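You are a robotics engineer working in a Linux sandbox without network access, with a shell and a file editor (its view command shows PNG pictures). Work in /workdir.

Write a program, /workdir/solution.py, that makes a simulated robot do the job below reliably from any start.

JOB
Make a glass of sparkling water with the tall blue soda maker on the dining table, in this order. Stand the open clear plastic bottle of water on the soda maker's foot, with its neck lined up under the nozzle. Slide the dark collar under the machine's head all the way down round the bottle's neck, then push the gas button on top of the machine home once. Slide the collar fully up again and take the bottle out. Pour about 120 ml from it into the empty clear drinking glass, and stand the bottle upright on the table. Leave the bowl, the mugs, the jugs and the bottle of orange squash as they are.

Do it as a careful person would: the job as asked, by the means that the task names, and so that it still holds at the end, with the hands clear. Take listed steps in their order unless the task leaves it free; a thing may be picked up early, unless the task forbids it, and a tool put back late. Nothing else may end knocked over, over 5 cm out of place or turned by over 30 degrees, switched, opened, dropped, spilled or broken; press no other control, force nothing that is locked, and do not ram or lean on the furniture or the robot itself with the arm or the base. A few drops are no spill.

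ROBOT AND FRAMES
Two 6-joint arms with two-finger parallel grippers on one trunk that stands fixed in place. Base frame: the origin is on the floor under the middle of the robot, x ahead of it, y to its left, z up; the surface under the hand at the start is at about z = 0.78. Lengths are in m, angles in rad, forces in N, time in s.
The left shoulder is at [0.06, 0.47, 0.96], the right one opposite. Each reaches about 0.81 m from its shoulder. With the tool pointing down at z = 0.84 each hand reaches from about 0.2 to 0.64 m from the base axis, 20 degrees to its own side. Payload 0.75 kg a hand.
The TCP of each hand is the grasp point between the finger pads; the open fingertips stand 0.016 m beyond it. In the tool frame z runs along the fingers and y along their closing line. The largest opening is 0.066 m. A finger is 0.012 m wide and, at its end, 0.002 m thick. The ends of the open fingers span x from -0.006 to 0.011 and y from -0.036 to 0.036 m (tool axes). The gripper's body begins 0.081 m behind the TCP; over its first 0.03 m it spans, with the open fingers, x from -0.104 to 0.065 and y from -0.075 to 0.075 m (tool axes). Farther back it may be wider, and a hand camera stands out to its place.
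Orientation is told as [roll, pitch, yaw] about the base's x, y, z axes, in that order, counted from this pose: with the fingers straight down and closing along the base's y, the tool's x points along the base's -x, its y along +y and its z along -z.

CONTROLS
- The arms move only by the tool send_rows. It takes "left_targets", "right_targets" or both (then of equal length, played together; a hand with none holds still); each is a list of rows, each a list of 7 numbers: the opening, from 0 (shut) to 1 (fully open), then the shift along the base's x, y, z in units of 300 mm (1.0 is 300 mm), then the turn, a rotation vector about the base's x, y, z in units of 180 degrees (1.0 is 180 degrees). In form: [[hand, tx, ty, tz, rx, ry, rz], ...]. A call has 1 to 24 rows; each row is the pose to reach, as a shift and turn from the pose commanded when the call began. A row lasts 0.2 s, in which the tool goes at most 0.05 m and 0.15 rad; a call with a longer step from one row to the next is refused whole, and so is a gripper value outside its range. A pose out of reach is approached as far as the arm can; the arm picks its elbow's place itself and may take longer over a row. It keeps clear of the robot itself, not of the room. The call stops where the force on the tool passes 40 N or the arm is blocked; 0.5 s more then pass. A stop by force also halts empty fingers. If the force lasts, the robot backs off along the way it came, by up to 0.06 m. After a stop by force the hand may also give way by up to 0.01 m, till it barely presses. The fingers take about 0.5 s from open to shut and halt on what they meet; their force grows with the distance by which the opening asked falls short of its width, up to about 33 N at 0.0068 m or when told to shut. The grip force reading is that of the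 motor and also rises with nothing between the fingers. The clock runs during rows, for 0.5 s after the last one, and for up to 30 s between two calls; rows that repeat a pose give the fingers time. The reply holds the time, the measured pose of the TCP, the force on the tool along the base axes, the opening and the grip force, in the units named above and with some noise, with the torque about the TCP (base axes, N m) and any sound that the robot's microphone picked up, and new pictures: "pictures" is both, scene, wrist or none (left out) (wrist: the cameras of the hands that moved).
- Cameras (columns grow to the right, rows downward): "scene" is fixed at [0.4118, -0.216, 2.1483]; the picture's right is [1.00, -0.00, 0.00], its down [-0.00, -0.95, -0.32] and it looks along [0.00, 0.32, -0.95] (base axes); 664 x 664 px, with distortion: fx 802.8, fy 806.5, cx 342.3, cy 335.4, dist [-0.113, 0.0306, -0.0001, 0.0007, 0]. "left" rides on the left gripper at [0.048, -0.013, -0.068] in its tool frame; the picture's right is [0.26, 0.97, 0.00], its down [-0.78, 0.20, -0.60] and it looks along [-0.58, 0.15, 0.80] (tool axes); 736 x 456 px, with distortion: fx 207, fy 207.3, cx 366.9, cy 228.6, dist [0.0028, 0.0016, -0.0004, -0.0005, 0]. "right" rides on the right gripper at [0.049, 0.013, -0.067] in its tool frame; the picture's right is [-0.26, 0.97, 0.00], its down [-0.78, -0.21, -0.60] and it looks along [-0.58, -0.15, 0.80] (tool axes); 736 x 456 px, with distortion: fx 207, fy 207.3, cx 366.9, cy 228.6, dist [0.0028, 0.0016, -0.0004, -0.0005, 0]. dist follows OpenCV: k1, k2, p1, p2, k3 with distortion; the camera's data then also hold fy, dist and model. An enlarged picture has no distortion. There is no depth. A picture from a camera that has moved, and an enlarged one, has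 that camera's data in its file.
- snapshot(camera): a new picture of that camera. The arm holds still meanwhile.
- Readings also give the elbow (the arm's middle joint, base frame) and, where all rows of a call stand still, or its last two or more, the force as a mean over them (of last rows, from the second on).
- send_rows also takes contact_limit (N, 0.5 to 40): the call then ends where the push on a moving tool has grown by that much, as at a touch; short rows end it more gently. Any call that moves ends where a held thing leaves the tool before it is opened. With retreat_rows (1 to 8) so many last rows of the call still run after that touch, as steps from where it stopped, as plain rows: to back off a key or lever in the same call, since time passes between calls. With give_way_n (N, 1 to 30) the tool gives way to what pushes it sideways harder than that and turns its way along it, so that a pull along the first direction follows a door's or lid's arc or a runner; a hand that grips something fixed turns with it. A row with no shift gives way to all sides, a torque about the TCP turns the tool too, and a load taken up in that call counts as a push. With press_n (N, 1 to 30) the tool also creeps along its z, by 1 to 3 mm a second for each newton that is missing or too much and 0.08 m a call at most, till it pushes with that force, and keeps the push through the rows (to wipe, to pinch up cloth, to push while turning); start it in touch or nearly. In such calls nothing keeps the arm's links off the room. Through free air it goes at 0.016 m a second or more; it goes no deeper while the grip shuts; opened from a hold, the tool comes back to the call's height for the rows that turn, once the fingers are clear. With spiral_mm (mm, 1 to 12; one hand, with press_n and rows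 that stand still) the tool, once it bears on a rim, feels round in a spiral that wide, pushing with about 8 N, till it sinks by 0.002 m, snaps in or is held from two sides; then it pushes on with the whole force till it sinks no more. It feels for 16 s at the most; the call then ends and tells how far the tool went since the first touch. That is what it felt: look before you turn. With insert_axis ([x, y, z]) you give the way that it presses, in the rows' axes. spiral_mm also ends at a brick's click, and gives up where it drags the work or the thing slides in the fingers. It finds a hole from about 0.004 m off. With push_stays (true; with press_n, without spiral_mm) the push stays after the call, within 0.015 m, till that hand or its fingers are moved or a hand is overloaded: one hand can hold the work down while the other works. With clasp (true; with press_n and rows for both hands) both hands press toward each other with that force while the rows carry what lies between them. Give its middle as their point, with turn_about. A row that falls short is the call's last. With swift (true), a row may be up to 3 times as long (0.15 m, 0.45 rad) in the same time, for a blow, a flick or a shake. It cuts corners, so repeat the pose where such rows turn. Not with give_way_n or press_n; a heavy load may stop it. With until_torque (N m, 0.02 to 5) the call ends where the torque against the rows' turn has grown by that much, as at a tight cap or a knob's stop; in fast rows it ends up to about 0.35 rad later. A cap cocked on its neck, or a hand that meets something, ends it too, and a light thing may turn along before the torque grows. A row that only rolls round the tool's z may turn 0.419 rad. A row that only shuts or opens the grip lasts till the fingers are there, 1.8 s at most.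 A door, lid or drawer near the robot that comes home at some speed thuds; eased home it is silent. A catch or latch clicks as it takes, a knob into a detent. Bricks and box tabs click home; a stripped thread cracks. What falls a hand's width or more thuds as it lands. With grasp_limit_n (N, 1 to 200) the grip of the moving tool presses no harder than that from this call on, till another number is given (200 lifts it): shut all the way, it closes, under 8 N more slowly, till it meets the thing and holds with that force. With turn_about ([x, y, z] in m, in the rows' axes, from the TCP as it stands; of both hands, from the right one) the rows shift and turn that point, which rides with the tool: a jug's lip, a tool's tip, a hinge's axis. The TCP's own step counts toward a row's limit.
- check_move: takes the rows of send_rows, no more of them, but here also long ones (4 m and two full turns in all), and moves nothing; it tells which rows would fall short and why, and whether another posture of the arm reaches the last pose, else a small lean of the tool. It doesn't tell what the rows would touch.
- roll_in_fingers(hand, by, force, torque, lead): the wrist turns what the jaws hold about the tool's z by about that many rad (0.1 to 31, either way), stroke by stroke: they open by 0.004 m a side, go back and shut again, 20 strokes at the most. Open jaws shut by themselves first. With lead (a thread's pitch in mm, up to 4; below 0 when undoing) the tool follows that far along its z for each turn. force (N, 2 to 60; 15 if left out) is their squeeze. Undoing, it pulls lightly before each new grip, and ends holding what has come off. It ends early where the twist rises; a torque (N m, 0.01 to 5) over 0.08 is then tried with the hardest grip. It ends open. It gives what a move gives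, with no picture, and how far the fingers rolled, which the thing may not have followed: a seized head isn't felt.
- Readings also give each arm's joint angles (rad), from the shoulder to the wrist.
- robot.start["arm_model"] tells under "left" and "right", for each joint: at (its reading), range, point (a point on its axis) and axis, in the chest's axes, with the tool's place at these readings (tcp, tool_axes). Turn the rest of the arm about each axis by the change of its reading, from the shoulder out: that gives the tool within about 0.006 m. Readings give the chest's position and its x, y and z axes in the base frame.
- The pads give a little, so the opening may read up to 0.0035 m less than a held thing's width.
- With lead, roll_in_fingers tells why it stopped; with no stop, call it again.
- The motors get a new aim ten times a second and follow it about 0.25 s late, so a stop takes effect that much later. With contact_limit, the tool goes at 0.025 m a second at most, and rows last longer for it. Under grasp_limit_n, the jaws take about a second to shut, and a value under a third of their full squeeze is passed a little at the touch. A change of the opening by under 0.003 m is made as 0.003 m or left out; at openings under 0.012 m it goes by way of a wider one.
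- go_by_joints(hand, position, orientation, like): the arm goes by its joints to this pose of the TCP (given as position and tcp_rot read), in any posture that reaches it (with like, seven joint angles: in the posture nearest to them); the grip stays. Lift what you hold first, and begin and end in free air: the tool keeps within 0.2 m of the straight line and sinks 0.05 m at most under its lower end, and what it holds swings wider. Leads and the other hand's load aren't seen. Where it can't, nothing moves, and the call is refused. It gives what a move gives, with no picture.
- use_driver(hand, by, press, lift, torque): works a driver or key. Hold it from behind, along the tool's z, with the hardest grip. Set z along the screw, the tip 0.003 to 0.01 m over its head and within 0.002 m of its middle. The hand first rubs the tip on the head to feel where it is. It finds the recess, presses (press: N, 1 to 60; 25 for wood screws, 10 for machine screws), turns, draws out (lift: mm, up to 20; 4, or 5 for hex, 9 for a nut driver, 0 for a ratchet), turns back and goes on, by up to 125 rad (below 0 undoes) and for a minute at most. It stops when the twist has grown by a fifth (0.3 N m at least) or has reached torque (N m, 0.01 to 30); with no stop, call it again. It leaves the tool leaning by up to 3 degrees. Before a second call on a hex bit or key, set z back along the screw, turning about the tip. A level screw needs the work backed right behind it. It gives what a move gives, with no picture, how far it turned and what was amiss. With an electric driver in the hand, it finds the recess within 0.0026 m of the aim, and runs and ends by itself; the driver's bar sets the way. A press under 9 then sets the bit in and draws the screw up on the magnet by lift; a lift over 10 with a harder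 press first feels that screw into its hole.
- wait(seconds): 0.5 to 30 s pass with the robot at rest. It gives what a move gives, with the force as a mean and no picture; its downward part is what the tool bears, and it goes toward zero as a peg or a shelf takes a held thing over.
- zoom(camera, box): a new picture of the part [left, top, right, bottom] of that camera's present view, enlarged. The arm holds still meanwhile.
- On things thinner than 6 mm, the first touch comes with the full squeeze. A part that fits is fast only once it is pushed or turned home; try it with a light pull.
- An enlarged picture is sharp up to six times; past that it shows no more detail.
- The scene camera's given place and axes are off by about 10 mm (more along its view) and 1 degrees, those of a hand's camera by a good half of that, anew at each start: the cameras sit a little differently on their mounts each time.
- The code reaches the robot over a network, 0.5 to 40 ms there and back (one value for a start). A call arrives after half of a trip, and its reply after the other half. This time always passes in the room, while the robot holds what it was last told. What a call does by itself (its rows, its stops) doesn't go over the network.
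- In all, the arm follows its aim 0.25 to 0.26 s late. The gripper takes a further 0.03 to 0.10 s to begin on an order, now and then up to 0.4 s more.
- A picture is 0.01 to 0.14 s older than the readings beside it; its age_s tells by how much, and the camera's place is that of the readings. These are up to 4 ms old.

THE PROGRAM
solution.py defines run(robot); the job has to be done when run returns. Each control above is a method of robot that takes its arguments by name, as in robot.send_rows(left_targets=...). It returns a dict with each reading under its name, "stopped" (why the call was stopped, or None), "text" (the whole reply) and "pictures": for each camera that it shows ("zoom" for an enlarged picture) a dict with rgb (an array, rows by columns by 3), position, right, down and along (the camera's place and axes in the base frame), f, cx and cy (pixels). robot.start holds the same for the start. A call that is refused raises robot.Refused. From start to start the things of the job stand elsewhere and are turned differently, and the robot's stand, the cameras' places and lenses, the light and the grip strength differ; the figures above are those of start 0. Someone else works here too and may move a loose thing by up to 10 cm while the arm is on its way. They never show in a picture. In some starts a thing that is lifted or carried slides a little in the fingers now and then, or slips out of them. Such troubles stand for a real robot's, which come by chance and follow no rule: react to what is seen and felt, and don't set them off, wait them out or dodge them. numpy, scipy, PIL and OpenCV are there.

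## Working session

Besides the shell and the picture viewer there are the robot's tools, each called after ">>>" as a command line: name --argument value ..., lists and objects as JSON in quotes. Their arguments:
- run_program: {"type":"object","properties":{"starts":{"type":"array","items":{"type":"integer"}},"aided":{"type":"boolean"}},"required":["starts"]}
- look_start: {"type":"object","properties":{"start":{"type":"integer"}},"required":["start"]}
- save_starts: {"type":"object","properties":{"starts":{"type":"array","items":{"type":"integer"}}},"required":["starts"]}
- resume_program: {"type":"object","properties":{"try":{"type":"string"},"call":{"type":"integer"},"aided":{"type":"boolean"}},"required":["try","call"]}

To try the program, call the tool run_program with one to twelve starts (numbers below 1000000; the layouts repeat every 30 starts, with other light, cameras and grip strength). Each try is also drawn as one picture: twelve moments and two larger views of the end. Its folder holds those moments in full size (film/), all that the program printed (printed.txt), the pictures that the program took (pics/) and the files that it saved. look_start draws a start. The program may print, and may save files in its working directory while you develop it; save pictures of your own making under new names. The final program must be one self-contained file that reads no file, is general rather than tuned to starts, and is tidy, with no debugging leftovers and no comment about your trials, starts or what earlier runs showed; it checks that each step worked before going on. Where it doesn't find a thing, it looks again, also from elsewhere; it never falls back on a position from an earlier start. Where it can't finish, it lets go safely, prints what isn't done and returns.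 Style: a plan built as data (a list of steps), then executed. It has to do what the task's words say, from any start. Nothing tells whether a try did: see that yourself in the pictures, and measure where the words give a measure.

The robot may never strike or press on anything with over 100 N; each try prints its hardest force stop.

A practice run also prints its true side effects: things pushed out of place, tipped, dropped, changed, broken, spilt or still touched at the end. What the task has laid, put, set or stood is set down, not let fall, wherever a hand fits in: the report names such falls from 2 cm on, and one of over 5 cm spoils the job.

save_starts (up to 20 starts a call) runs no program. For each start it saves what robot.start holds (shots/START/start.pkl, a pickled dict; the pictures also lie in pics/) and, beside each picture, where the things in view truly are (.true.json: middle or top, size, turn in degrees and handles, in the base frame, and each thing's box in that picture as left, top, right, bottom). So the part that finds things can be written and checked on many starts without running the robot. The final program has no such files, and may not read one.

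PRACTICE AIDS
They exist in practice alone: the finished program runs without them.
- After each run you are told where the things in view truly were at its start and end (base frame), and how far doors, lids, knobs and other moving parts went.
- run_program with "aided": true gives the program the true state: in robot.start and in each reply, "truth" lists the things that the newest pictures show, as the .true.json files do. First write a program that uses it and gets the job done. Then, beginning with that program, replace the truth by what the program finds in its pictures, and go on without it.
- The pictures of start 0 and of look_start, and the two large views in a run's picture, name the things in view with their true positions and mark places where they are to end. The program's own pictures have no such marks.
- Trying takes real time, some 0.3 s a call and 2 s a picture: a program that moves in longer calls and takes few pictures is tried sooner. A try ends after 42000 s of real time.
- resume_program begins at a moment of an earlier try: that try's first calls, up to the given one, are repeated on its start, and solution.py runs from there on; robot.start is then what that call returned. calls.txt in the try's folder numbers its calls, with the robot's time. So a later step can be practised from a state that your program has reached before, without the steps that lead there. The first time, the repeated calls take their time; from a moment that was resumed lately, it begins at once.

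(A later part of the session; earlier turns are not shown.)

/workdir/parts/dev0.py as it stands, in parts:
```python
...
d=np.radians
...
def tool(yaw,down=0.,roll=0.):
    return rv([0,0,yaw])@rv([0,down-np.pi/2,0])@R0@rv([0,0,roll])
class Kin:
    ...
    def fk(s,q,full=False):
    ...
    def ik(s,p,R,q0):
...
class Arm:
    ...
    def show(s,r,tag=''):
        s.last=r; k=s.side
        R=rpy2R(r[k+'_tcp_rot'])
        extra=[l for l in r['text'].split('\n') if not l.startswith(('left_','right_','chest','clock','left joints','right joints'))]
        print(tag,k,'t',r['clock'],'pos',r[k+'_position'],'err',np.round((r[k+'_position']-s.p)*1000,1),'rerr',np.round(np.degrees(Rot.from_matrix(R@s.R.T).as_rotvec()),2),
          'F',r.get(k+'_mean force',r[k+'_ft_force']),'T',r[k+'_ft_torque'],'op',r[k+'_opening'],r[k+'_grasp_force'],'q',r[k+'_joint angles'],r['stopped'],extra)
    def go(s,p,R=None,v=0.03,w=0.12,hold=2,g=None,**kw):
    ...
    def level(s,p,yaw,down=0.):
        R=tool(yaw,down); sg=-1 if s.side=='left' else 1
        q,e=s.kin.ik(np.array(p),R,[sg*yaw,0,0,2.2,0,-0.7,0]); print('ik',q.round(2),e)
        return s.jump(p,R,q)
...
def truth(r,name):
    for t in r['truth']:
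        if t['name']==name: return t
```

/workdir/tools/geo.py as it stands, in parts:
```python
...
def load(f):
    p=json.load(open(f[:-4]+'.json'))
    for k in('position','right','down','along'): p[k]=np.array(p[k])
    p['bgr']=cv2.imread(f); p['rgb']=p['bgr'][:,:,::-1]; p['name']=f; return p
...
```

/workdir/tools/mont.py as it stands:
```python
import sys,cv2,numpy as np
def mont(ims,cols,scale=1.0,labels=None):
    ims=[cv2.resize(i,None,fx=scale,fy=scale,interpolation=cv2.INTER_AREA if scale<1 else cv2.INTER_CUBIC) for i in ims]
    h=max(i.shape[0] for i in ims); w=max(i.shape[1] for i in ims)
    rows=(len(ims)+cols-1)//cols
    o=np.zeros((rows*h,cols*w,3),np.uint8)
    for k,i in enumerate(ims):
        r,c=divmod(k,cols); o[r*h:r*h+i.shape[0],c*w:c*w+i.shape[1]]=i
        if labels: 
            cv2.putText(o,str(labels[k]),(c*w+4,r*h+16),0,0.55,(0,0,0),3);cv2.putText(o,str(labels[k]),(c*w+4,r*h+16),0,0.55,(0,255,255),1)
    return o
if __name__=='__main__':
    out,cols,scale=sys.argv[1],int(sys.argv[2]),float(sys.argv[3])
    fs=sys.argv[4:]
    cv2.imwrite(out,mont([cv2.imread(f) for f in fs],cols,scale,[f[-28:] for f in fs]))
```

View /workdir/view/a.png

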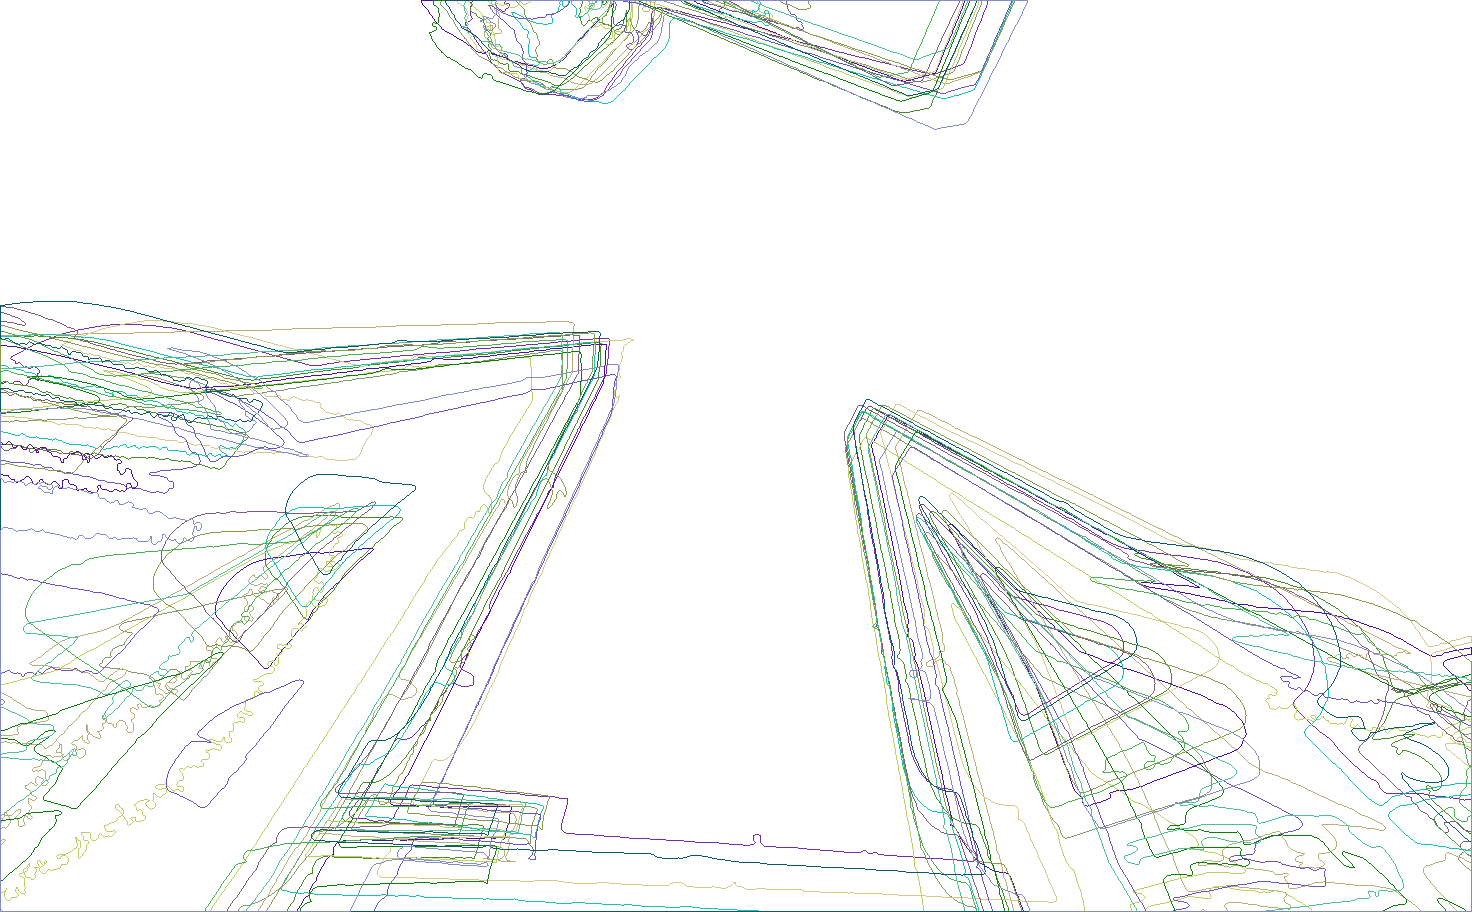

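```bash
cd /workdir; cat parts/dev0.py - > solution.py <<'E'
def run(robot):
    L=Arm(robot,'left'); Rr=Arm(robot,'right')
    log=[]
    def keep(tag,A,r):
        log.append(dict(tag=tag,side=A.side,p=A.p.copy(),R=A.R.copy(),r={k:v for k,v in r.items() if k not in('pictures',)}))
    L.level([0.36,0.47,1.16],d(5),d(-10)); Rr.level([0.36,-0.47,1.16],d(-5),d(-10))
    for g in(1,.75,.5,.25):
        r=robot.send_rows(left_targets=[[g,0,0,0,0,0,0]]*3,right_targets=[[g,0,0,0,0,0,0]]*3,pictures='wrist'); keep('open',L,r)
        print(r['left_opening'],r['right_opening'])
    L.g=1
    if truth(robot.start,'soda bottle')['centre'][0]>.5:
        L.go([0.45,0.36,1.02],tool(d(-20)))
        q,e=L.kin.ik(L.p,L.R,L.last['left_joint angles'])
        for j in(0,1,3,4,5,6):
            for st in [1]*6+[-1]*12+[1]*6:
                p0,Ra=L.kin.fk(q); q[j]+=st*0.008; p1,Rb=L.kin.fk(q)
                r=L.go(L.p+p1-p0,Rb@Ra.T@L.R,hold=0); keep(('step',j,q.copy()),L,r)
            r=robot.wait(seconds=3); L.show(r,'wait')
    pickle.dump(dict(log=log,model=robot.start['arm_model']),open('log.pkl','wb'))
E
```

```text
(no output)
```

>>> run_program --starts '[6,1,2,3,4,5,7,8]' --aided true

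```text
start 6: the program crashed; ended at 0 s after 1 calls; force stops 0; side effects: none; picture: runs/006_start6/film.png
truly, at the start (base frame, m): soda bottle middle [0.526, -0.095, 0.894], turned -114.0 degrees; soda maker's seat top [0.59, 0.2, 0.795], turned -90.0 degrees; soda maker collar middle [0.585, 0.2, 1.15], slid to 0.0006 (shut 0.0, open 0.095); soda maker gas button middle [0.61, 0.2, 1.236], slid to -0.0 (shut 0.0, open 0.004); juice glass middle [0.391, 0.236, 0.828], turned -104.0 degrees; dining table top [0.44, -0.08, 0.78], turned 90.0 degrees
truly, at the end (base frame, m): soda bottle middle [0.526, -0.095, 0.894], turned -114.0 degrees; soda maker's seat top [0.59, 0.2, 0.795], turned -90.0 degrees; soda maker collar middle [0.585, 0.2, 1.15], slid to 0.0006 (shut 0.0, open 0.095); soda maker gas button middle [0.61, 0.2, 1.236], slid to -0.0 (shut 0.0, open 0.004); juice glass middle [0.391, 0.236, 0.828], turned -104.0 degrees; dining table top [0.44, -0.08, 0.78], turned 90.0 degrees
truly, parts that move: soda maker collar slides from 0 (shut) to 95 (open) mm: 0.6 at the start, 0.6 to 0.6 on the way, 0.6 at the end; soda maker gas button slides from 0 (shut) to 4 (open) mm: -0 at the start, -0 to -0 on the way, -0 at the end
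ik [ 0.16 -0.84  0.    2.68  0.53 -0.51 -0.52] 7.188590421437987e-06
Traceback (most recent call last):
  File "solution.py", line 88, in run
    L.level([0.36,0.47,1.16],d(5),d(-10)); Rr.level([0.36,-0.47,1.16],d(-5),d(-10))
    ~~~~~~~^^^^^^^^^^^^^^^^^^^^^^^^^^^^^^
  File "solution.py", line 72, in level
    return s.jump(p,R,q)
           ~~~~~~^^^^^^^
  File "solution.py", line 67, in jump
    r=s.r.go_by_joints(hand=s.side,position=list(map(float,p)),orientation=list(map(float,R2rpy(R))),like=list(map(float,like)))
Refused: it found no way there; nothing moved

start 1: the program crashed; ended at 0 s after 1 calls; force stops 0; side effects: none; picture: runs/006_start1/film.png
truly, at the start (base frame, m): soda bottle middle [0.35, 0.02, 0.894], turned 112.0 degrees; soda maker's seat top [0.59, 0.2, 0.795], turned -90.0 degrees; soda maker collar middle [0.585, 0.2, 1.15], slid to 0.0006 (shut 0.0, open 0.095); soda maker gas button middle [0.61, 0.2, 1.236], slid to -0.0 (shut 0.0, open 0.004); juice glass middle [0.437, 0.345, 0.828], turned -128.0 degrees; dining table top [0.44, -0.08, 0.78], turned 90.0 degrees
truly, at the end (base frame, m): soda bottle middle [0.35, 0.02, 0.894], turned 112.0 degrees; soda maker's seat top [0.59, 0.2, 0.795], turned -90.0 degrees; soda maker collar middle [0.585, 0.2, 1.15], slid to 0.0006 (shut 0.0, open 0.095); soda maker gas button middle [0.61, 0.2, 1.236], slid to -0.0 (shut 0.0, open 0.004); juice glass middle [0.437, 0.345, 0.828], turned -128.0 degrees; dining table top [0.44, -0.08, 0.78], turned 90.0 degrees
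truly, parts that move: soda maker collar slides from 0 (shut) to 95 (open) mm: 0.6 at the start, 0.6 to 0.6 on the way, 0.6 at the end; soda maker gas button slides from 0 (shut) to 4 (open) mm: -0 at the start, -0 to -0 on the way, -0 at the end
ik [ 0.16 -0.84  0.    2.68  0.53 -0.51 -0.52] 7.259261729011986e-06
Traceback (most recent call last):
  File "solution.py", line 88, in run
    L.level([0.36,0.47,1.16],d(5),d(-10)); Rr.level([0.36,-0.47,1.16],d(-5),d(-10))
    ~~~~~~~^^^^^^^^^^^^^^^^^^^^^^^^^^^^^^
  File "solution.py", line 72, in level
    return s.jump(p,R,q)
           ~~~~~~^^^^^^^
  File "solution.py", line 67, in jump
    r=s.r.go_by_joints(hand=s.side,position=list(map(float,p)),orientation=list(map(float,R2rpy(R))),like=list(map(float,like)))
Refused: it found no way there; nothing moved

start 2: the program crashed; ended at 0 s after 1 calls; force stops 0; side effects: none; picture: runs/006_start2/film.png
truly, at the start (base frame, m): soda bottle middle [0.355, 0.042, 0.894], turned 48.0 degrees; soda maker's seat top [0.59, 0.2, 0.795], turned -90.0 degrees; soda maker collar middle [0.585, 0.2, 1.15], slid to 0.0006 (shut 0.0, open 0.095); soda maker gas button middle [0.61, 0.2, 1.236], slid to -0.0 (shut 0.0, open 0.004); juice glass middle [0.338, 0.342, 0.828], turned 33.0 degrees; dining table top [0.44, -0.08, 0.78], turned 90.0 degrees
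truly, at the end (base frame, m): soda bottle middle [0.355, 0.042, 0.894], turned 48.0 degrees; soda maker's seat top [0.59, 0.2, 0.795], turned -90.0 degrees; soda maker collar middle [0.585, 0.2, 1.15], slid to 0.0006 (shut 0.0, open 0.095); soda maker gas button middle [0.61, 0.2, 1.236], slid to -0.0 (shut 0.0, open 0.004); juice glass middle [0.338, 0.342, 0.828], turned 33.0 degrees; dining table top [0.44, -0.08, 0.78], turned 90.0 degrees
truly, parts that move: soda maker collar slides from 0 (shut) to 95 (open) mm: 0.6 at the start, 0.6 to 0.6 on the way, 0.6 at the end; soda maker gas button slides from 0 (shut) to 4 (open) mm: -0 at the start, -0 to -0 on the way, -0 at the end
ik [ 0.16 -0.84  0.    2.68  0.53 -0.51 -0.52] 7.27330175228299e-06
Traceback (most recent call last):
  File "solution.py", line 88, in run
    L.level([0.36,0.47,1.16],d(5),d(-10)); Rr.level([0.36,-0.47,1.16],d(-5),d(-10))
    ~~~~~~~^^^^^^^^^^^^^^^^^^^^^^^^^^^^^^
  File "solution.py", line 72, in level
    return s.jump(p,R,q)
           ~~~~~~^^^^^^^
  File "solution.py", line 67, in jump
    r=s.r.go_by_joints(hand=s.side,position=list(map(float,p)),orientation=list(map(float,R2rpy(R))),like=list(map(float,like)))
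Refused: it found no way there; nothing moved

start 3: the program crashed; ended at 0 s after 1 calls; force stops 0; side effects: none; picture: runs/006_start3/film.png
truly, at the start (base frame, m): soda bottle middle [0.402, 0.005, 0.894], turned 172.0 degrees; soda maker's seat top [0.59, 0.2, 0.795], turned -90.0 degrees; soda maker collar middle [0.585, 0.2, 1.15], slid to 0.0006 (shut 0.0, open 0.095); soda maker gas button middle [0.61, 0.2, 1.236], slid to -0.0 (shut 0.0, open 0.004); juice glass middle [0.382, 0.353, 0.828], turned -20.0 degrees; dining table top [0.44, -0.08, 0.78], turned 90.0 degrees
truly, at the end (base frame, m): soda bottle middle [0.402, 0.005, 0.894], turned 172.0 degrees; soda maker's seat top [0.59, 0.2, 0.795], turned -90.0 degrees; soda maker collar middle [0.585, 0.2, 1.15], slid to 0.0006 (shut 0.0, open 0.095); soda maker gas button middle [0.61, 0.2, 1.236], slid to -0.0 (shut 0.0, open 0.004); juice glass middle [0.382, 0.353, 0.828], turned -20.0 degrees; dining table top [0.44, -0.08, 0.78], turned 90.0 degrees
truly, parts that move: soda maker collar slides from 0 (shut) to 95 (open) mm: 0.6 at the start, 0.6 to 0.6 on the way, 0.6 at the end; soda maker gas button slides from 0 (shut) to 4 (open) mm: -0 at the start, -0 to -0 on the way, -0 at the end
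ik [ 0.16 -0.84  0.    2.68  0.53 -0.51 -0.52] 7.153595692271777e-06
Traceback (most recent call last):
  File "solution.py", line 88, in run
    L.level([0.36,0.47,1.16],d(5),d(-10)); Rr.level([0.36,-0.47,1.16],d(-5),d(-10))
    ~~~~~~~^^^^^^^^^^^^^^^^^^^^^^^^^^^^^^
  File "solution.py", line 72, in level
    return s.jump(p,R,q)
           ~~~~~~^^^^^^^
  File "solution.py", line 67, in jump
    r=s.r.go_by_joints(hand=s.side,position=list(map(float,p)),orientation=list(map(float,R2rpy(R))),like=list(map(float,like)))
Refused: it found no way there; nothing moved

start 4: the program crashed; ended at 0 s after 1 calls; force stops 0; side effects: none; picture: runs/006_start4/film.png
truly, at the start (base frame, m): soda bottle middle [0.399, 0.123, 0.894], turned -58.0 degrees; soda maker's seat top [0.59, 0.2, 0.795], turned -90.0 degrees; soda maker collar middle [0.585, 0.2, 1.15], slid to 0.0006 (shut 0.0, open 0.095); soda maker gas button middle [0.61, 0.2, 1.236], slid to -0.0 (shut 0.0, open 0.004); juice glass middle [0.494, 0.386, 0.828], turned 50.0 degrees; dining table top [0.44, -0.08, 0.78], turned 90.0 degrees
truly, at the end (base frame, m): soda bottle middle [0.399, 0.123, 0.894], turned -58.0 degrees; soda maker's seat top [0.59, 0.2, 0.795], turned -90.0 degrees; soda maker collar middle [0.585, 0.2, 1.15], slid to 0.0006 (shut 0.0, open 0.095); soda maker gas button middle [0.61, 0.2, 1.236], slid to -0.0 (shut 0.0, open 0.004); juice glass middle [0.494, 0.386, 0.828], turned 50.0 degrees; dining table top [0.44, -0.08, 0.78], turned 90.0 degrees
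truly, parts that move: soda maker collar slides from 0 (shut) to 95 (open) mm: 0.6 at the start, 0.6 to 0.6 on the way, 0.6 at the end; soda maker gas button slides from 0 (shut) to 4 (open) mm: -0 at the start, -0 to -0 on the way, -0 at the end
ik [ 0.16 -0.84  0.    2.68  0.53 -0.51 -0.52] 7.229029463453402e-06
Traceback (most recent call last):
  File "solution.py", line 88, in run
    L.level([0.36,0.47,1.16],d(5),d(-10)); Rr.level([0.36,-0.47,1.16],d(-5),d(-10))
    ~~~~~~~^^^^^^^^^^^^^^^^^^^^^^^^^^^^^^
  File "solution.py", line 72, in level
    return s.jump(p,R,q)
           ~~~~~~^^^^^^^
  File "solution.py", line 67, in jump
    r=s.r.go_by_joints(hand=s.side,position=list(map(float,p)),orientation=list(map(float,R2rpy(R))),like=list(map(float,like)))
Refused: it found no way there; nothing moved

start 5: the program crashed; ended at 0 s after 1 calls; force stops 0; side effects: none; picture: runs/006_start5/film.png
truly, at the start (base frame, m): soda bottle middle [0.415, 0.088, 0.894], turned -17.0 degrees; soda maker's seat top [0.59, 0.2, 0.795], turned -90.0 degrees; soda maker collar middle [0.585, 0.2, 1.15], slid to 0.0006 (shut 0.0, open 0.095); soda maker gas button middle [0.61, 0.2, 1.236], slid to -0.0 (shut 0.0, open 0.004); juice glass middle [0.361, 0.302, 0.828], turned -151.0 degrees; dining table top [0.44, -0.08, 0.78], turned 90.0 degrees
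truly, at the end (base frame, m): soda bottle middle [0.415, 0.088, 0.894], turned -17.0 degrees; soda maker's seat top [0.59, 0.2, 0.795], turned -90.0 degrees; soda maker collar middle [0.585, 0.2, 1.15], slid to 0.0006 (shut 0.0, open 0.095); soda maker gas button middle [0.61, 0.2, 1.236], slid to -0.0 (shut 0.0, open 0.004); juice glass middle [0.361, 0.302, 0.828], turned -151.0 degrees; dining table top [0.44, -0.08, 0.78], turned 90.0 degrees
truly, parts that move: soda maker collar slides from 0 (shut) to 95 (open) mm: 0.6 at the start, 0.6 to 0.6 on the way, 0.6 at the end; soda maker gas button slides from 0 (shut) to 4 (open) mm: -0 at the start, -0 to -0 on the way, -0 at the end
ik [ 0.16 -0.84  0.    2.68  0.53 -0.5  -0.52] 7.221536064080279e-06
Traceback (most recent call last):
  File "solution.py", line 88, in run
    L.level([0.36,0.47,1.16],d(5),d(-10)); Rr.level([0.36,-0.47,1.16],d(-5),d(-10))
    ~~~~~~~^^^^^^^^^^^^^^^^^^^^^^^^^^^^^^
  File "solution.py", line 72, in level
    return s.jump(p,R,q)
           ~~~~~~^^^^^^^
  File "solution.py", line 67, in jump
    r=s.r.go_by_joints(hand=s.side,position=list(map(float,p)),orientation=list(map(float,R2rpy(R))),like=list(map(float,like)))
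Refused: it found no way there; nothing moved

start 7: the program crashed; ended at 0 s after 1 calls; force stops 0; side effects: none; picture: runs/006_start7/film.png
truly, at the start (base frame, m): soda bottle middle [0.39, -0.097, 0.894], turned 98.0 degrees; soda maker's seat top [0.59, 0.2, 0.795], turned -90.0 degrees; soda maker collar middle [0.585, 0.2, 1.15], slid to 0.0006 (shut 0.0, open 0.095); soda maker gas button middle [0.61, 0.2, 1.236], slid to -0.0 (shut 0.0, open 0.004); juice glass middle [0.336, 0.462, 0.828], turned 36.0 degrees; dining table top [0.44, -0.08, 0.78], turned 90.0 degrees
truly, at the end (base frame, m): soda bottle middle [0.39, -0.097, 0.894], turned 98.0 degrees; soda maker's seat top [0.59, 0.2, 0.795], turned -90.0 degrees; soda maker collar middle [0.585, 0.2, 1.15], slid to 0.0006 (shut 0.0, open 0.095); soda maker gas button middle [0.61, 0.2, 1.236], slid to -0.0 (shut 0.0, open 0.004); juice glass middle [0.336, 0.462, 0.828], turned 36.0 degrees; dining table top [0.44, -0.08, 0.78], turned 90.0 degrees
truly, parts that move: soda maker collar slides from 0 (shut) to 95 (open) mm: 0.6 at the start, 0.6 to 0.6 on the way, 0.6 at the end; soda maker gas button slides from 0 (shut) to 4 (open) mm: -0 at the start, -0 to -0 on the way, -0 at the end
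ik [ 0.16 -0.84  0.    2.68  0.53 -0.51 -0.52] 7.168763112136442e-06
Traceback (most recent call last):
  File "solution.py", line 88, in run
    L.level([0.36,0.47,1.16],d(5),d(-10)); Rr.level([0.36,-0.47,1.16],d(-5),d(-10))
    ~~~~~~~^^^^^^^^^^^^^^^^^^^^^^^^^^^^^^
  File "solution.py", line 72, in level
    return s.jump(p,R,q)
           ~~~~~~^^^^^^^
  File "solution.py", line 67, in jump
    r=s.r.go_by_joints(hand=s.side,position=list(map(float,p)),orientation=list(map(float,R2rpy(R))),like=list(map(float,like)))
Refused: it found no way there; nothing moved

start 8: the program crashed; ended at 0 s after 1 calls; force stops 0; side effects: none; picture: runs/006_start8/film.png
truly, at the start (base frame, m): soda bottle middle [0.47, 0.021, 0.894], turned -151.0 degrees; soda maker's seat top [0.59, 0.2, 0.795], turned -90.0 degrees; soda maker collar middle [0.585, 0.2, 1.15], slid to 0.0006 (shut 0.0, open 0.095); soda maker gas button middle [0.61, 0.2, 1.236], slid to -0.0 (shut 0.0, open 0.004); juice glass middle [0.335, 0.461, 0.828], turned -112.0 degrees; dining table top [0.44, -0.08, 0.78], turned 90.0 degrees
truly, at the end (base frame, m): soda bottle middle [0.47, 0.021, 0.894], turned -151.0 degrees; soda maker's seat top [0.59, 0.2, 0.795], turned -90.0 degrees; soda maker collar middle [0.585, 0.2, 1.15], slid to 0.0006 (shut 0.0, open 0.095); soda maker gas button middle [0.61, 0.2, 1.236], slid to -0.0 (shut 0.0, open 0.004); juice glass middle [0.335, 0.461, 0.828], turned -112.0 degrees; dining table top [0.44, -0.08, 0.78], turned 90.0 degrees
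truly, parts that move: soda maker collar slides from 0 (shut) to 95 (open) mm: 0.6 at the start, 0.6 to 0.6 on the way, 0.6 at the end; soda maker gas button slides from 0 (shut) to 4 (open) mm: -0 at the start, -0 to -0 on the way, -0 at the end
ik [ 0.16 -0.84  0.    2.68  0.53 -0.51 -0.52] 7.2424697814460764e-06
Traceback (most recent call last):
  File "solution.py", line 88, in run
    L.level([0.36,0.47,1.16],d(5),d(-10)); Rr.level([0.36,-0.47,1.16],d(-5),d(-10))
    ~~~~~~~^^^^^^^^^^^^^^^^^^^^^^^^^^^^^^
  File "solution.py", line 72, in level
    return s.jump(p,R,q)
           ~~~~~~^^^^^^^
  File "solution.py", line 67, in jump
    r=s.r.go_by_joints(hand=s.side,position=list(map(float,p)),orientation=list(map(float,R2rpy(R))),like=list(map(float,like)))
Refused: it found no way there; nothing moved
```

```bash
cd /workdir; cat tools/mfit2.log | head -12; cat >> parts/dev0.py <<'E'
def joint_move(A,q1,step=0.07):
    q0,_=A.kin.ik(A.p,A.R,A.last[A.side+'_joint angles']); q1=np.array(q1,float)
    n=int(np.abs(q1-q0).max()/step)+1; k=0
    while k<n:
        rows=[]
        for i in range(k+1,min(n,k+24)+1):
            p,R=A.kin.fk(q0+(q1-q0)*i/n); rows.append([A.g,*((p-A.p)/.3),*(Rot.from_matrix(R@A.R.T).as_rotvec()/np.pi)])
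        r=A.r.send_rows(**{A.side+'_targets':rows}); A.p,A.R=p,R; k=i; A.show(r,'jm')
    return r
E
cat parts/dev0.py - > solution.py <<'E'
def run(robot):
    L=Arm(robot,'left'); Rr=Arm(robot,'right')
    log=[]
    def keep(tag,A,r):
        log.append(dict(tag=tag,side=A.side,p=A.p.copy(),R=A.R.copy(),r={k:v for k,v in r.items() if k not in('pictures',)}))
    for A in(L,Rr): joint_move(A,[0,-.6,0,2.5,0,-.55,0],.09)
    for g in(1,.75,.5,.25):
        r=robot.send_rows(left_targets=[[g,0,0,0,0,0,0]]*3,right_targets=[[g,0,0,0,0,0,0]]*3,pictures='wrist'); keep('open',L,r)
    L.g=1
    if truth(robot.start,'soda bottle')['centre'][0]>.5:
        L.go([0.45,0.36,1.02],tool(d(-20)))
        q,e=L.kin.ik(L.p,L.R,L.last['left_joint angles'])
        for j in(0,1,3,4,5,6):
            for st in [1]*6+[-1]*12+[1]*6:
                p0,Ra=L.kin.fk(q); q[j]+=st*0.008; p1,Rb=L.kin.fk(q)
                r=L.go(L.p+p1-p0,Rb@Ra.T@L.R,hold=0); keep(('step',j,q.copy()),L,r)
            r=robot.wait(seconds=3); L.show(r,'wait')
    pickle.dump(dict(log=log,model=robot.start['arm_model']),open('log.pkl','wb'))
    print('\n'*1500)
E
```

```text
(no output)
```

>>> run_program --starts '[6]' --aided true

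```text
start 6: the program ran to its end; ended at 145 s after 159 calls; force stops 0; side effects: none; picture: runs/007_start6/film.png
truly, at the start (base frame, m): soda bottle middle [0.526, -0.095, 0.894], turned -114.0 degrees; soda maker's seat top [0.59, 0.2, 0.795], turned -90.0 degrees; soda maker collar middle [0.585, 0.2, 1.15], slid to 0.0006 (shut 0.0, open 0.095); soda maker gas button middle [0.61, 0.2, 1.236], slid to -0.0 (shut 0.0, open 0.004); juice glass middle [0.391, 0.236, 0.828], turned -104.0 degrees; dining table top [0.44, -0.08, 0.78], turned 90.0 degrees
truly, at the end (base frame, m): soda bottle middle [0.526, -0.095, 0.894], turned -114.0 degrees; soda maker's seat top [0.59, 0.2, 0.795], turned -90.0 degrees; soda maker collar middle [0.585, 0.2, 1.15], slid to 0.0006 (shut 0.0, open 0.095); soda maker gas button middle [0.61, 0.2, 1.236], slid to -0.0 (shut 0.0, open 0.004); juice glass middle [0.391, 0.236, 0.828], turned -104.0 degrees; dining table top [0.44, -0.08, 0.78], turned 90.0 degrees; soda maker middle [0.625, 0.2, 1.006], turned -90.0 degrees; breakfast bowl middle [0.67, 0.43, 0.81], turned 90.0 degrees; salad spinner crank middle [0.71, -0.405, 0.942], turned to -0.0 degrees (shut 0.0, open 360.0); salad spinner lid middle [0.708, -0.36, 0.909], turned to -0.0 degrees (shut 0.0, open 105.0); yellow dish cloth middle [0.797, 0.442, 0.781], its own corners [[0.871, 0.365, 0.781], [0.873, 0.513, 0.781], [0.726, 0.518, 0.781], [0.724, 0.37, 0.781]], 100% lying open
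truly, parts that move: soda maker collar slides from 0 (shut) to 95 (open) mm: 0.6 at the start, 0.6 to 0.6 on the way, 0.6 at the end; soda maker gas button slides from 0 (shut) to 4 (open) mm: -0 at the start, -0 to -0 on the way, -0 at the end; salad spinner crank turns from 0 (shut) to 360 (open) degrees: -0 at the start, -0 to -0 on the way, -0 at the end; salad spinner lid turns from 0 (shut) to 105 (open) degrees: -0 at the start, -0 to -0 on the way, -0 at the end; salad spinner basket turns from 0 (shut) to 360 (open) degrees: -0 at the start, -0 to -0 on the way, -0 at the end
, 0.3599, 1.0179] err [-1.2 -0.1 -2.1] rerr [-0.04  0.08 -0.11] F [-1.8, -0.3, 0.8] T [-0.05, -0.13, 0.0] op 0.066 0.0 q [0.202, -0.087, 0.0, 2.618, -0.18, -0.967, 0.079] None []
 left t 140.3 pos [0.4486, 0.36, 1.0173] err [-1.4  0.  -2.7] rerr [ 0.15  0.16 -0.11] F [-2.4, -0.1, -1.2] T [-0.14, -0.33, 0.03] op 0.066 0.1 q [0.202, -0.087, 0.0, 2.618, -0.18, -0.963, 0.084] None []
 left t 141.0 pos [0.4486, 0.36, 1.0177] err [-1.4  0.  -2.3] rerr [ 0.45 -0.07 -0.11] F [-2.6, -0.5, 4.4] T [0.18, 0.34, 0.05] op 0.066 0.0 q [0.202, -0.087, 0.0, 2.618, -0.18, -0.965, 0.087] None []
 left t 141.7 pos [0.4486, 0.3601, 1.0171] err [-1.4  0.1 -2.9] rerr [ 0.14  0.24 -0.11] F [-1.6, 0.3, -2.0] T [-0.06, -0.21, 0.0] op 0.066 0.0 q [0.202, -0.087, 0.0, 2.618, -0.18, -0.963, 0.101] None []
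wait left t 145.2 pos [0.4488, 0.36, 1.0172] err [-1.2 -0.  -2.8] rerr [ 0.11  0.18 -0.11] F [-1.89, -0.08, -1.24] T [-0.08, -0.16, 0.03] op 0.066 0.0 q [0.202, -0.087, 0.0, 2.618, -0.18, -0.962, 0.101] None []
```

```bash
cd /workdir; cat tools/mfit2.log | head -12; head -8 runs/007_start6/printed.txt; python3 - <<'E'
import pickle,numpy as np
L=pickle.load(open('runs/007_start6/log.pkl','rb'))['log']
for j in(0,1,3,4,5,6):
    e=[l for l in L if l['tag'][0]=='step' and l['tag'][1]==j]
    q0=e[-1]['tag'][2][j]
    print(j,'cmd ',' '.join('%4.0f'%((l['tag'][2][j]-q0)*1000) for l in e))
    print(j,'read',' '.join('%4.0f'%((l['r']['left_joint angles'][j]-q0)*1000) for l in e))
E
```

```text
5 9301 0.4689388669347556
5 9326 0.44356117954993557
4 9217 0.4023924263685356
4 9182 0.36834678509471475
3 8998 0.3273349560057749
3 8995 0.32133724660830426
2.5 8864 0.29481296228738874
{'fx0': -0.08, 'fx1': 0.15, 'fy': 0.065, 'fz': 0.015, 'fr': 0.004, 'cx0': 0.0643, 'cx1': 0.1463, 'cy': 0.0532, 'cz0': 0.01, 'cz1': 0.4, 'cr': 0.0264, 'hx0': -0.0402, 'hx1': 0.1457, 'hy': 0.0503, 'hz0': 0.3532, 'hz1': 0.452, 'hr': 0.0189, 'tx0': -0.0642, 'tx1': -0.0267, 'ty': 0.0175, 'tz0': 0.3388, 'tz1': 0.3431, 'tr': 0.002, 'kr': 0.0295, 'kz': 0.3262, 'nr': 0.003, 'nz': 0.2565, 'br': 0.0178, 'bz': 0.459, 'dy': 0.0253, 'dz0': 0.3975, 'dz1': 0.4141}
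uns/003_start0/pics/003_zoom.png [-2.6 10.2 -1.4] [-1.95  0.74  0.2 ] 113 0.26
uns/003_start0/pics/008_zoom.png [ -1.9 -29.1   2.5] [ 3.41  2.48 -0.11] 187 0.45
uns/003_start0/pics/012_zoom.png [-11.9   9.9  -6.2] [ 2.65 -2.19 -0.94] 180 0.27
uns/003_start0/pics/015_left.png [-18.2  13.1  -4. ] [ 2.09 -1.79 -0.15] 180 0.37
jm left t 5.4 pos [0.4455, 0.4704, 1.1621] err [ 3.8  0.6 -6. ] rerr [0.06 1.03 0.13] F [10.4, 1.3, 4.5] T [0.08, 0.28, 0.01] op 0.066 0.2 q [0.0, -0.545, 0.0, 2.367, 0.016, -0.197, -0.016] None []
jm left t 6.7 pos [0.4229, 0.4703, 1.1821] err [ 4.5  0.3 -5.9] rerr [-0.05  0.78  0.05] F [10.8, 2.7, 3.5] T [0.08, 0.3, -0.01] op 0.066 0.0 q [0.0, -0.579, 0.0, 2.499, 0.003, -0.555, -0.003] None []
jm right t 12.0 pos [0.4462, -0.4696, 1.1602] err [ 4.5  0.3 -8.2] rerr [0.06 1.36 0.38] F [13.1, 1.4, 3.5] T [0.08, 0.38, -0.04] op 0.066 0.0 q [-0.005, -0.541, 0.0, 2.367, -0.068, -0.195, 0.066] None []
jm right t 13.3 pos [0.4239, -0.47, 1.1809] err [ 5.4 -0.  -7.2] rerr [-0.03  1.07  0.22] F [13.4, 0.0, 2.0] T [0.08, 0.35, -0.02] op 0.066 0.1 q [-0.002, -0.576, 0.0, 2.498, -0.009, -0.552, 0.009] None []
 left t 20.9 pos [0.4489, 0.3624, 1.0201] err [-1.1  2.4  0.1] rerr [ 0.07 -0.27  0.06] F [-2.2, 1.7, 5.96] T [0.15, 0.36, 0.0] op 0.066 0.1 q [0.195, -0.093, 0.0, 2.618, -0.185, -0.967, 0.103] None []
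 left t 21.6 pos [0.4481, 0.3597, 1.0197] err [-1.   2.8 -0.3] rerr [-0.15 -0.16  0.18] F [-0.9, 2.1, -0.4] T [-0.06, -0.21, 0.0] op 0.066 0.0 q [0.202, -0.091, 0.0, 2.618, -0.183, -0.967, 0.106] None []
 left t 22.3 pos [0.447, 0.3558, 1.0192] err [-1.2  2.  -0.8] rerr [-0.16 -0.03  0.23] F [-1.8, 1.8, -0.3] T [-0.11, -0.29, -0.11] op 0.066 0.0 q [0.215, -0.091, 0.0, 2.618, -0.178, -0.965, 0.105] None []
 left t 23.0 pos [0.446, 0.353, 1.0186] err [-1.2  2.3 -1.4] rerr [-0.07  0.08  0.23] F [-1.4, 2.2, -0.1] T [-0.07, -0.31, -0.09] op 0.066 0.0 q [0.222, -0.091, 0.0, 2.618, -0.178, -0.962, 0.105] None []
0 cmd     8   16   24   32   40   48   40   32   24   16    8    0   -8  -16  -24  -32  -40  -48  -40  -32  -24  -16   -8    0
0 read   -1   12   19   31   40   48   41   33   26   15   12    1   -2  -16  -23  -27  -35  -42  -42  -35  -27  -18  -11   -2
1 cmd     8   16   24   32   40   48   40   32   24   16    8    0   -8  -16  -24  -32  -40  -48  -40  -32  -24  -16   -8    0
1 read    3    8   15   25   32   43   43   43   41   29   27   15   10    3   -8  -20  -20  -30  -32  -32  -29  -23  -13    1
3 cmd     8   16   24   32   40   48   40   32   24   16    8    0   -8  -16  -24  -32  -40  -48  -40  -32  -24  -16   -8    0
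3 read   10   17   28   35   42   51   51   49   40   33   24   19    7   -2   -7  -16  -24  -31  -33  -30  -19  -14   -7   -0
4 cmd     8   16   24   32   40   48   40   32   24   16    8    0   -8  -16  -24  -32  -40  -48  -40  -32  -24  -16   -8    0
4 read    6   13   24   36   34   39   43   36   32   24    8   -3   -6  -20  -20  -27  -36  -46  -41  -43  -32  -25  -16  -11
5 cmd     8   16   24   32   40   48   40   32   24   16    8    0   -8  -16  -24  -32  -40  -48  -40  -32  -24  -16   -8    0
5 read    2    6   11   25   28   42   37   30   22   15    2  -10  -12  -20  -31  -31  -40  -54  -54  -45  -43  -34  -22   -6
6 cmd     8   16   24   32   40   48   40   32   24   16    8    0   -8  -16  -24  -32  -40  -48  -40  -32  -24  -16   -8    0
6 read    5   12   23   23   37   44   42   35   28   19   12    5   -2  -10  -17  -26  -33  -40  -40  -38  -24  -19  -16   -2
```

```bash
cd /workdir; ls runs/007_start6/pics/*.png; python3 - <<'E'
import sys; sys.path.insert(0,'tools')
from geo import *
fs=sorted(glob.glob('runs/007_start6/pics/*left.png'))[1:]
ims=[(255*(cv2.imread(f)/255.)**.6).astype(np.uint8) for f in fs]
o=cv2.resize(ims[0],None,fx=2.5,fy=2.5,interpolation=cv2.INTER_CUBIC)
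for x in range(0,736,50): cv2.line(o,(int(x*2.5),0),(int(x*2.5),12),(0,0,255)); cv2.putText(o,str(x),(int(x*2.5),26),0,.5,(0,0,255))
for y in range(0,456,50): cv2.line(o,(0,int(y*2.5)),(12,int(y*2.5)),(0,0,255)); cv2.putText(o,str(y),(14,int(y*2.5)),0,.5,(0,0,255))
b=mont(ims[1:],3,2.5/3)
cv2.imwrite('view/a.png',np.vstack([o[:,:b.shape[1]],b]))
E
```

```text
runs/007_start6/pics/000_left.png
runs/007_start6/pics/000_right.png
runs/007_start6/pics/000_scene.png
runs/007_start6/pics/007_left.png
runs/007_start6/pics/007_right.png
runs/007_start6/pics/008_left.png
runs/007_start6/pics/008_right.png
runs/007_start6/pics/009_left.png
runs/007_start6/pics/009_right.png
runs/007_start6/pics/011_left.png
runs/007_start6/pics/011_right.png
```

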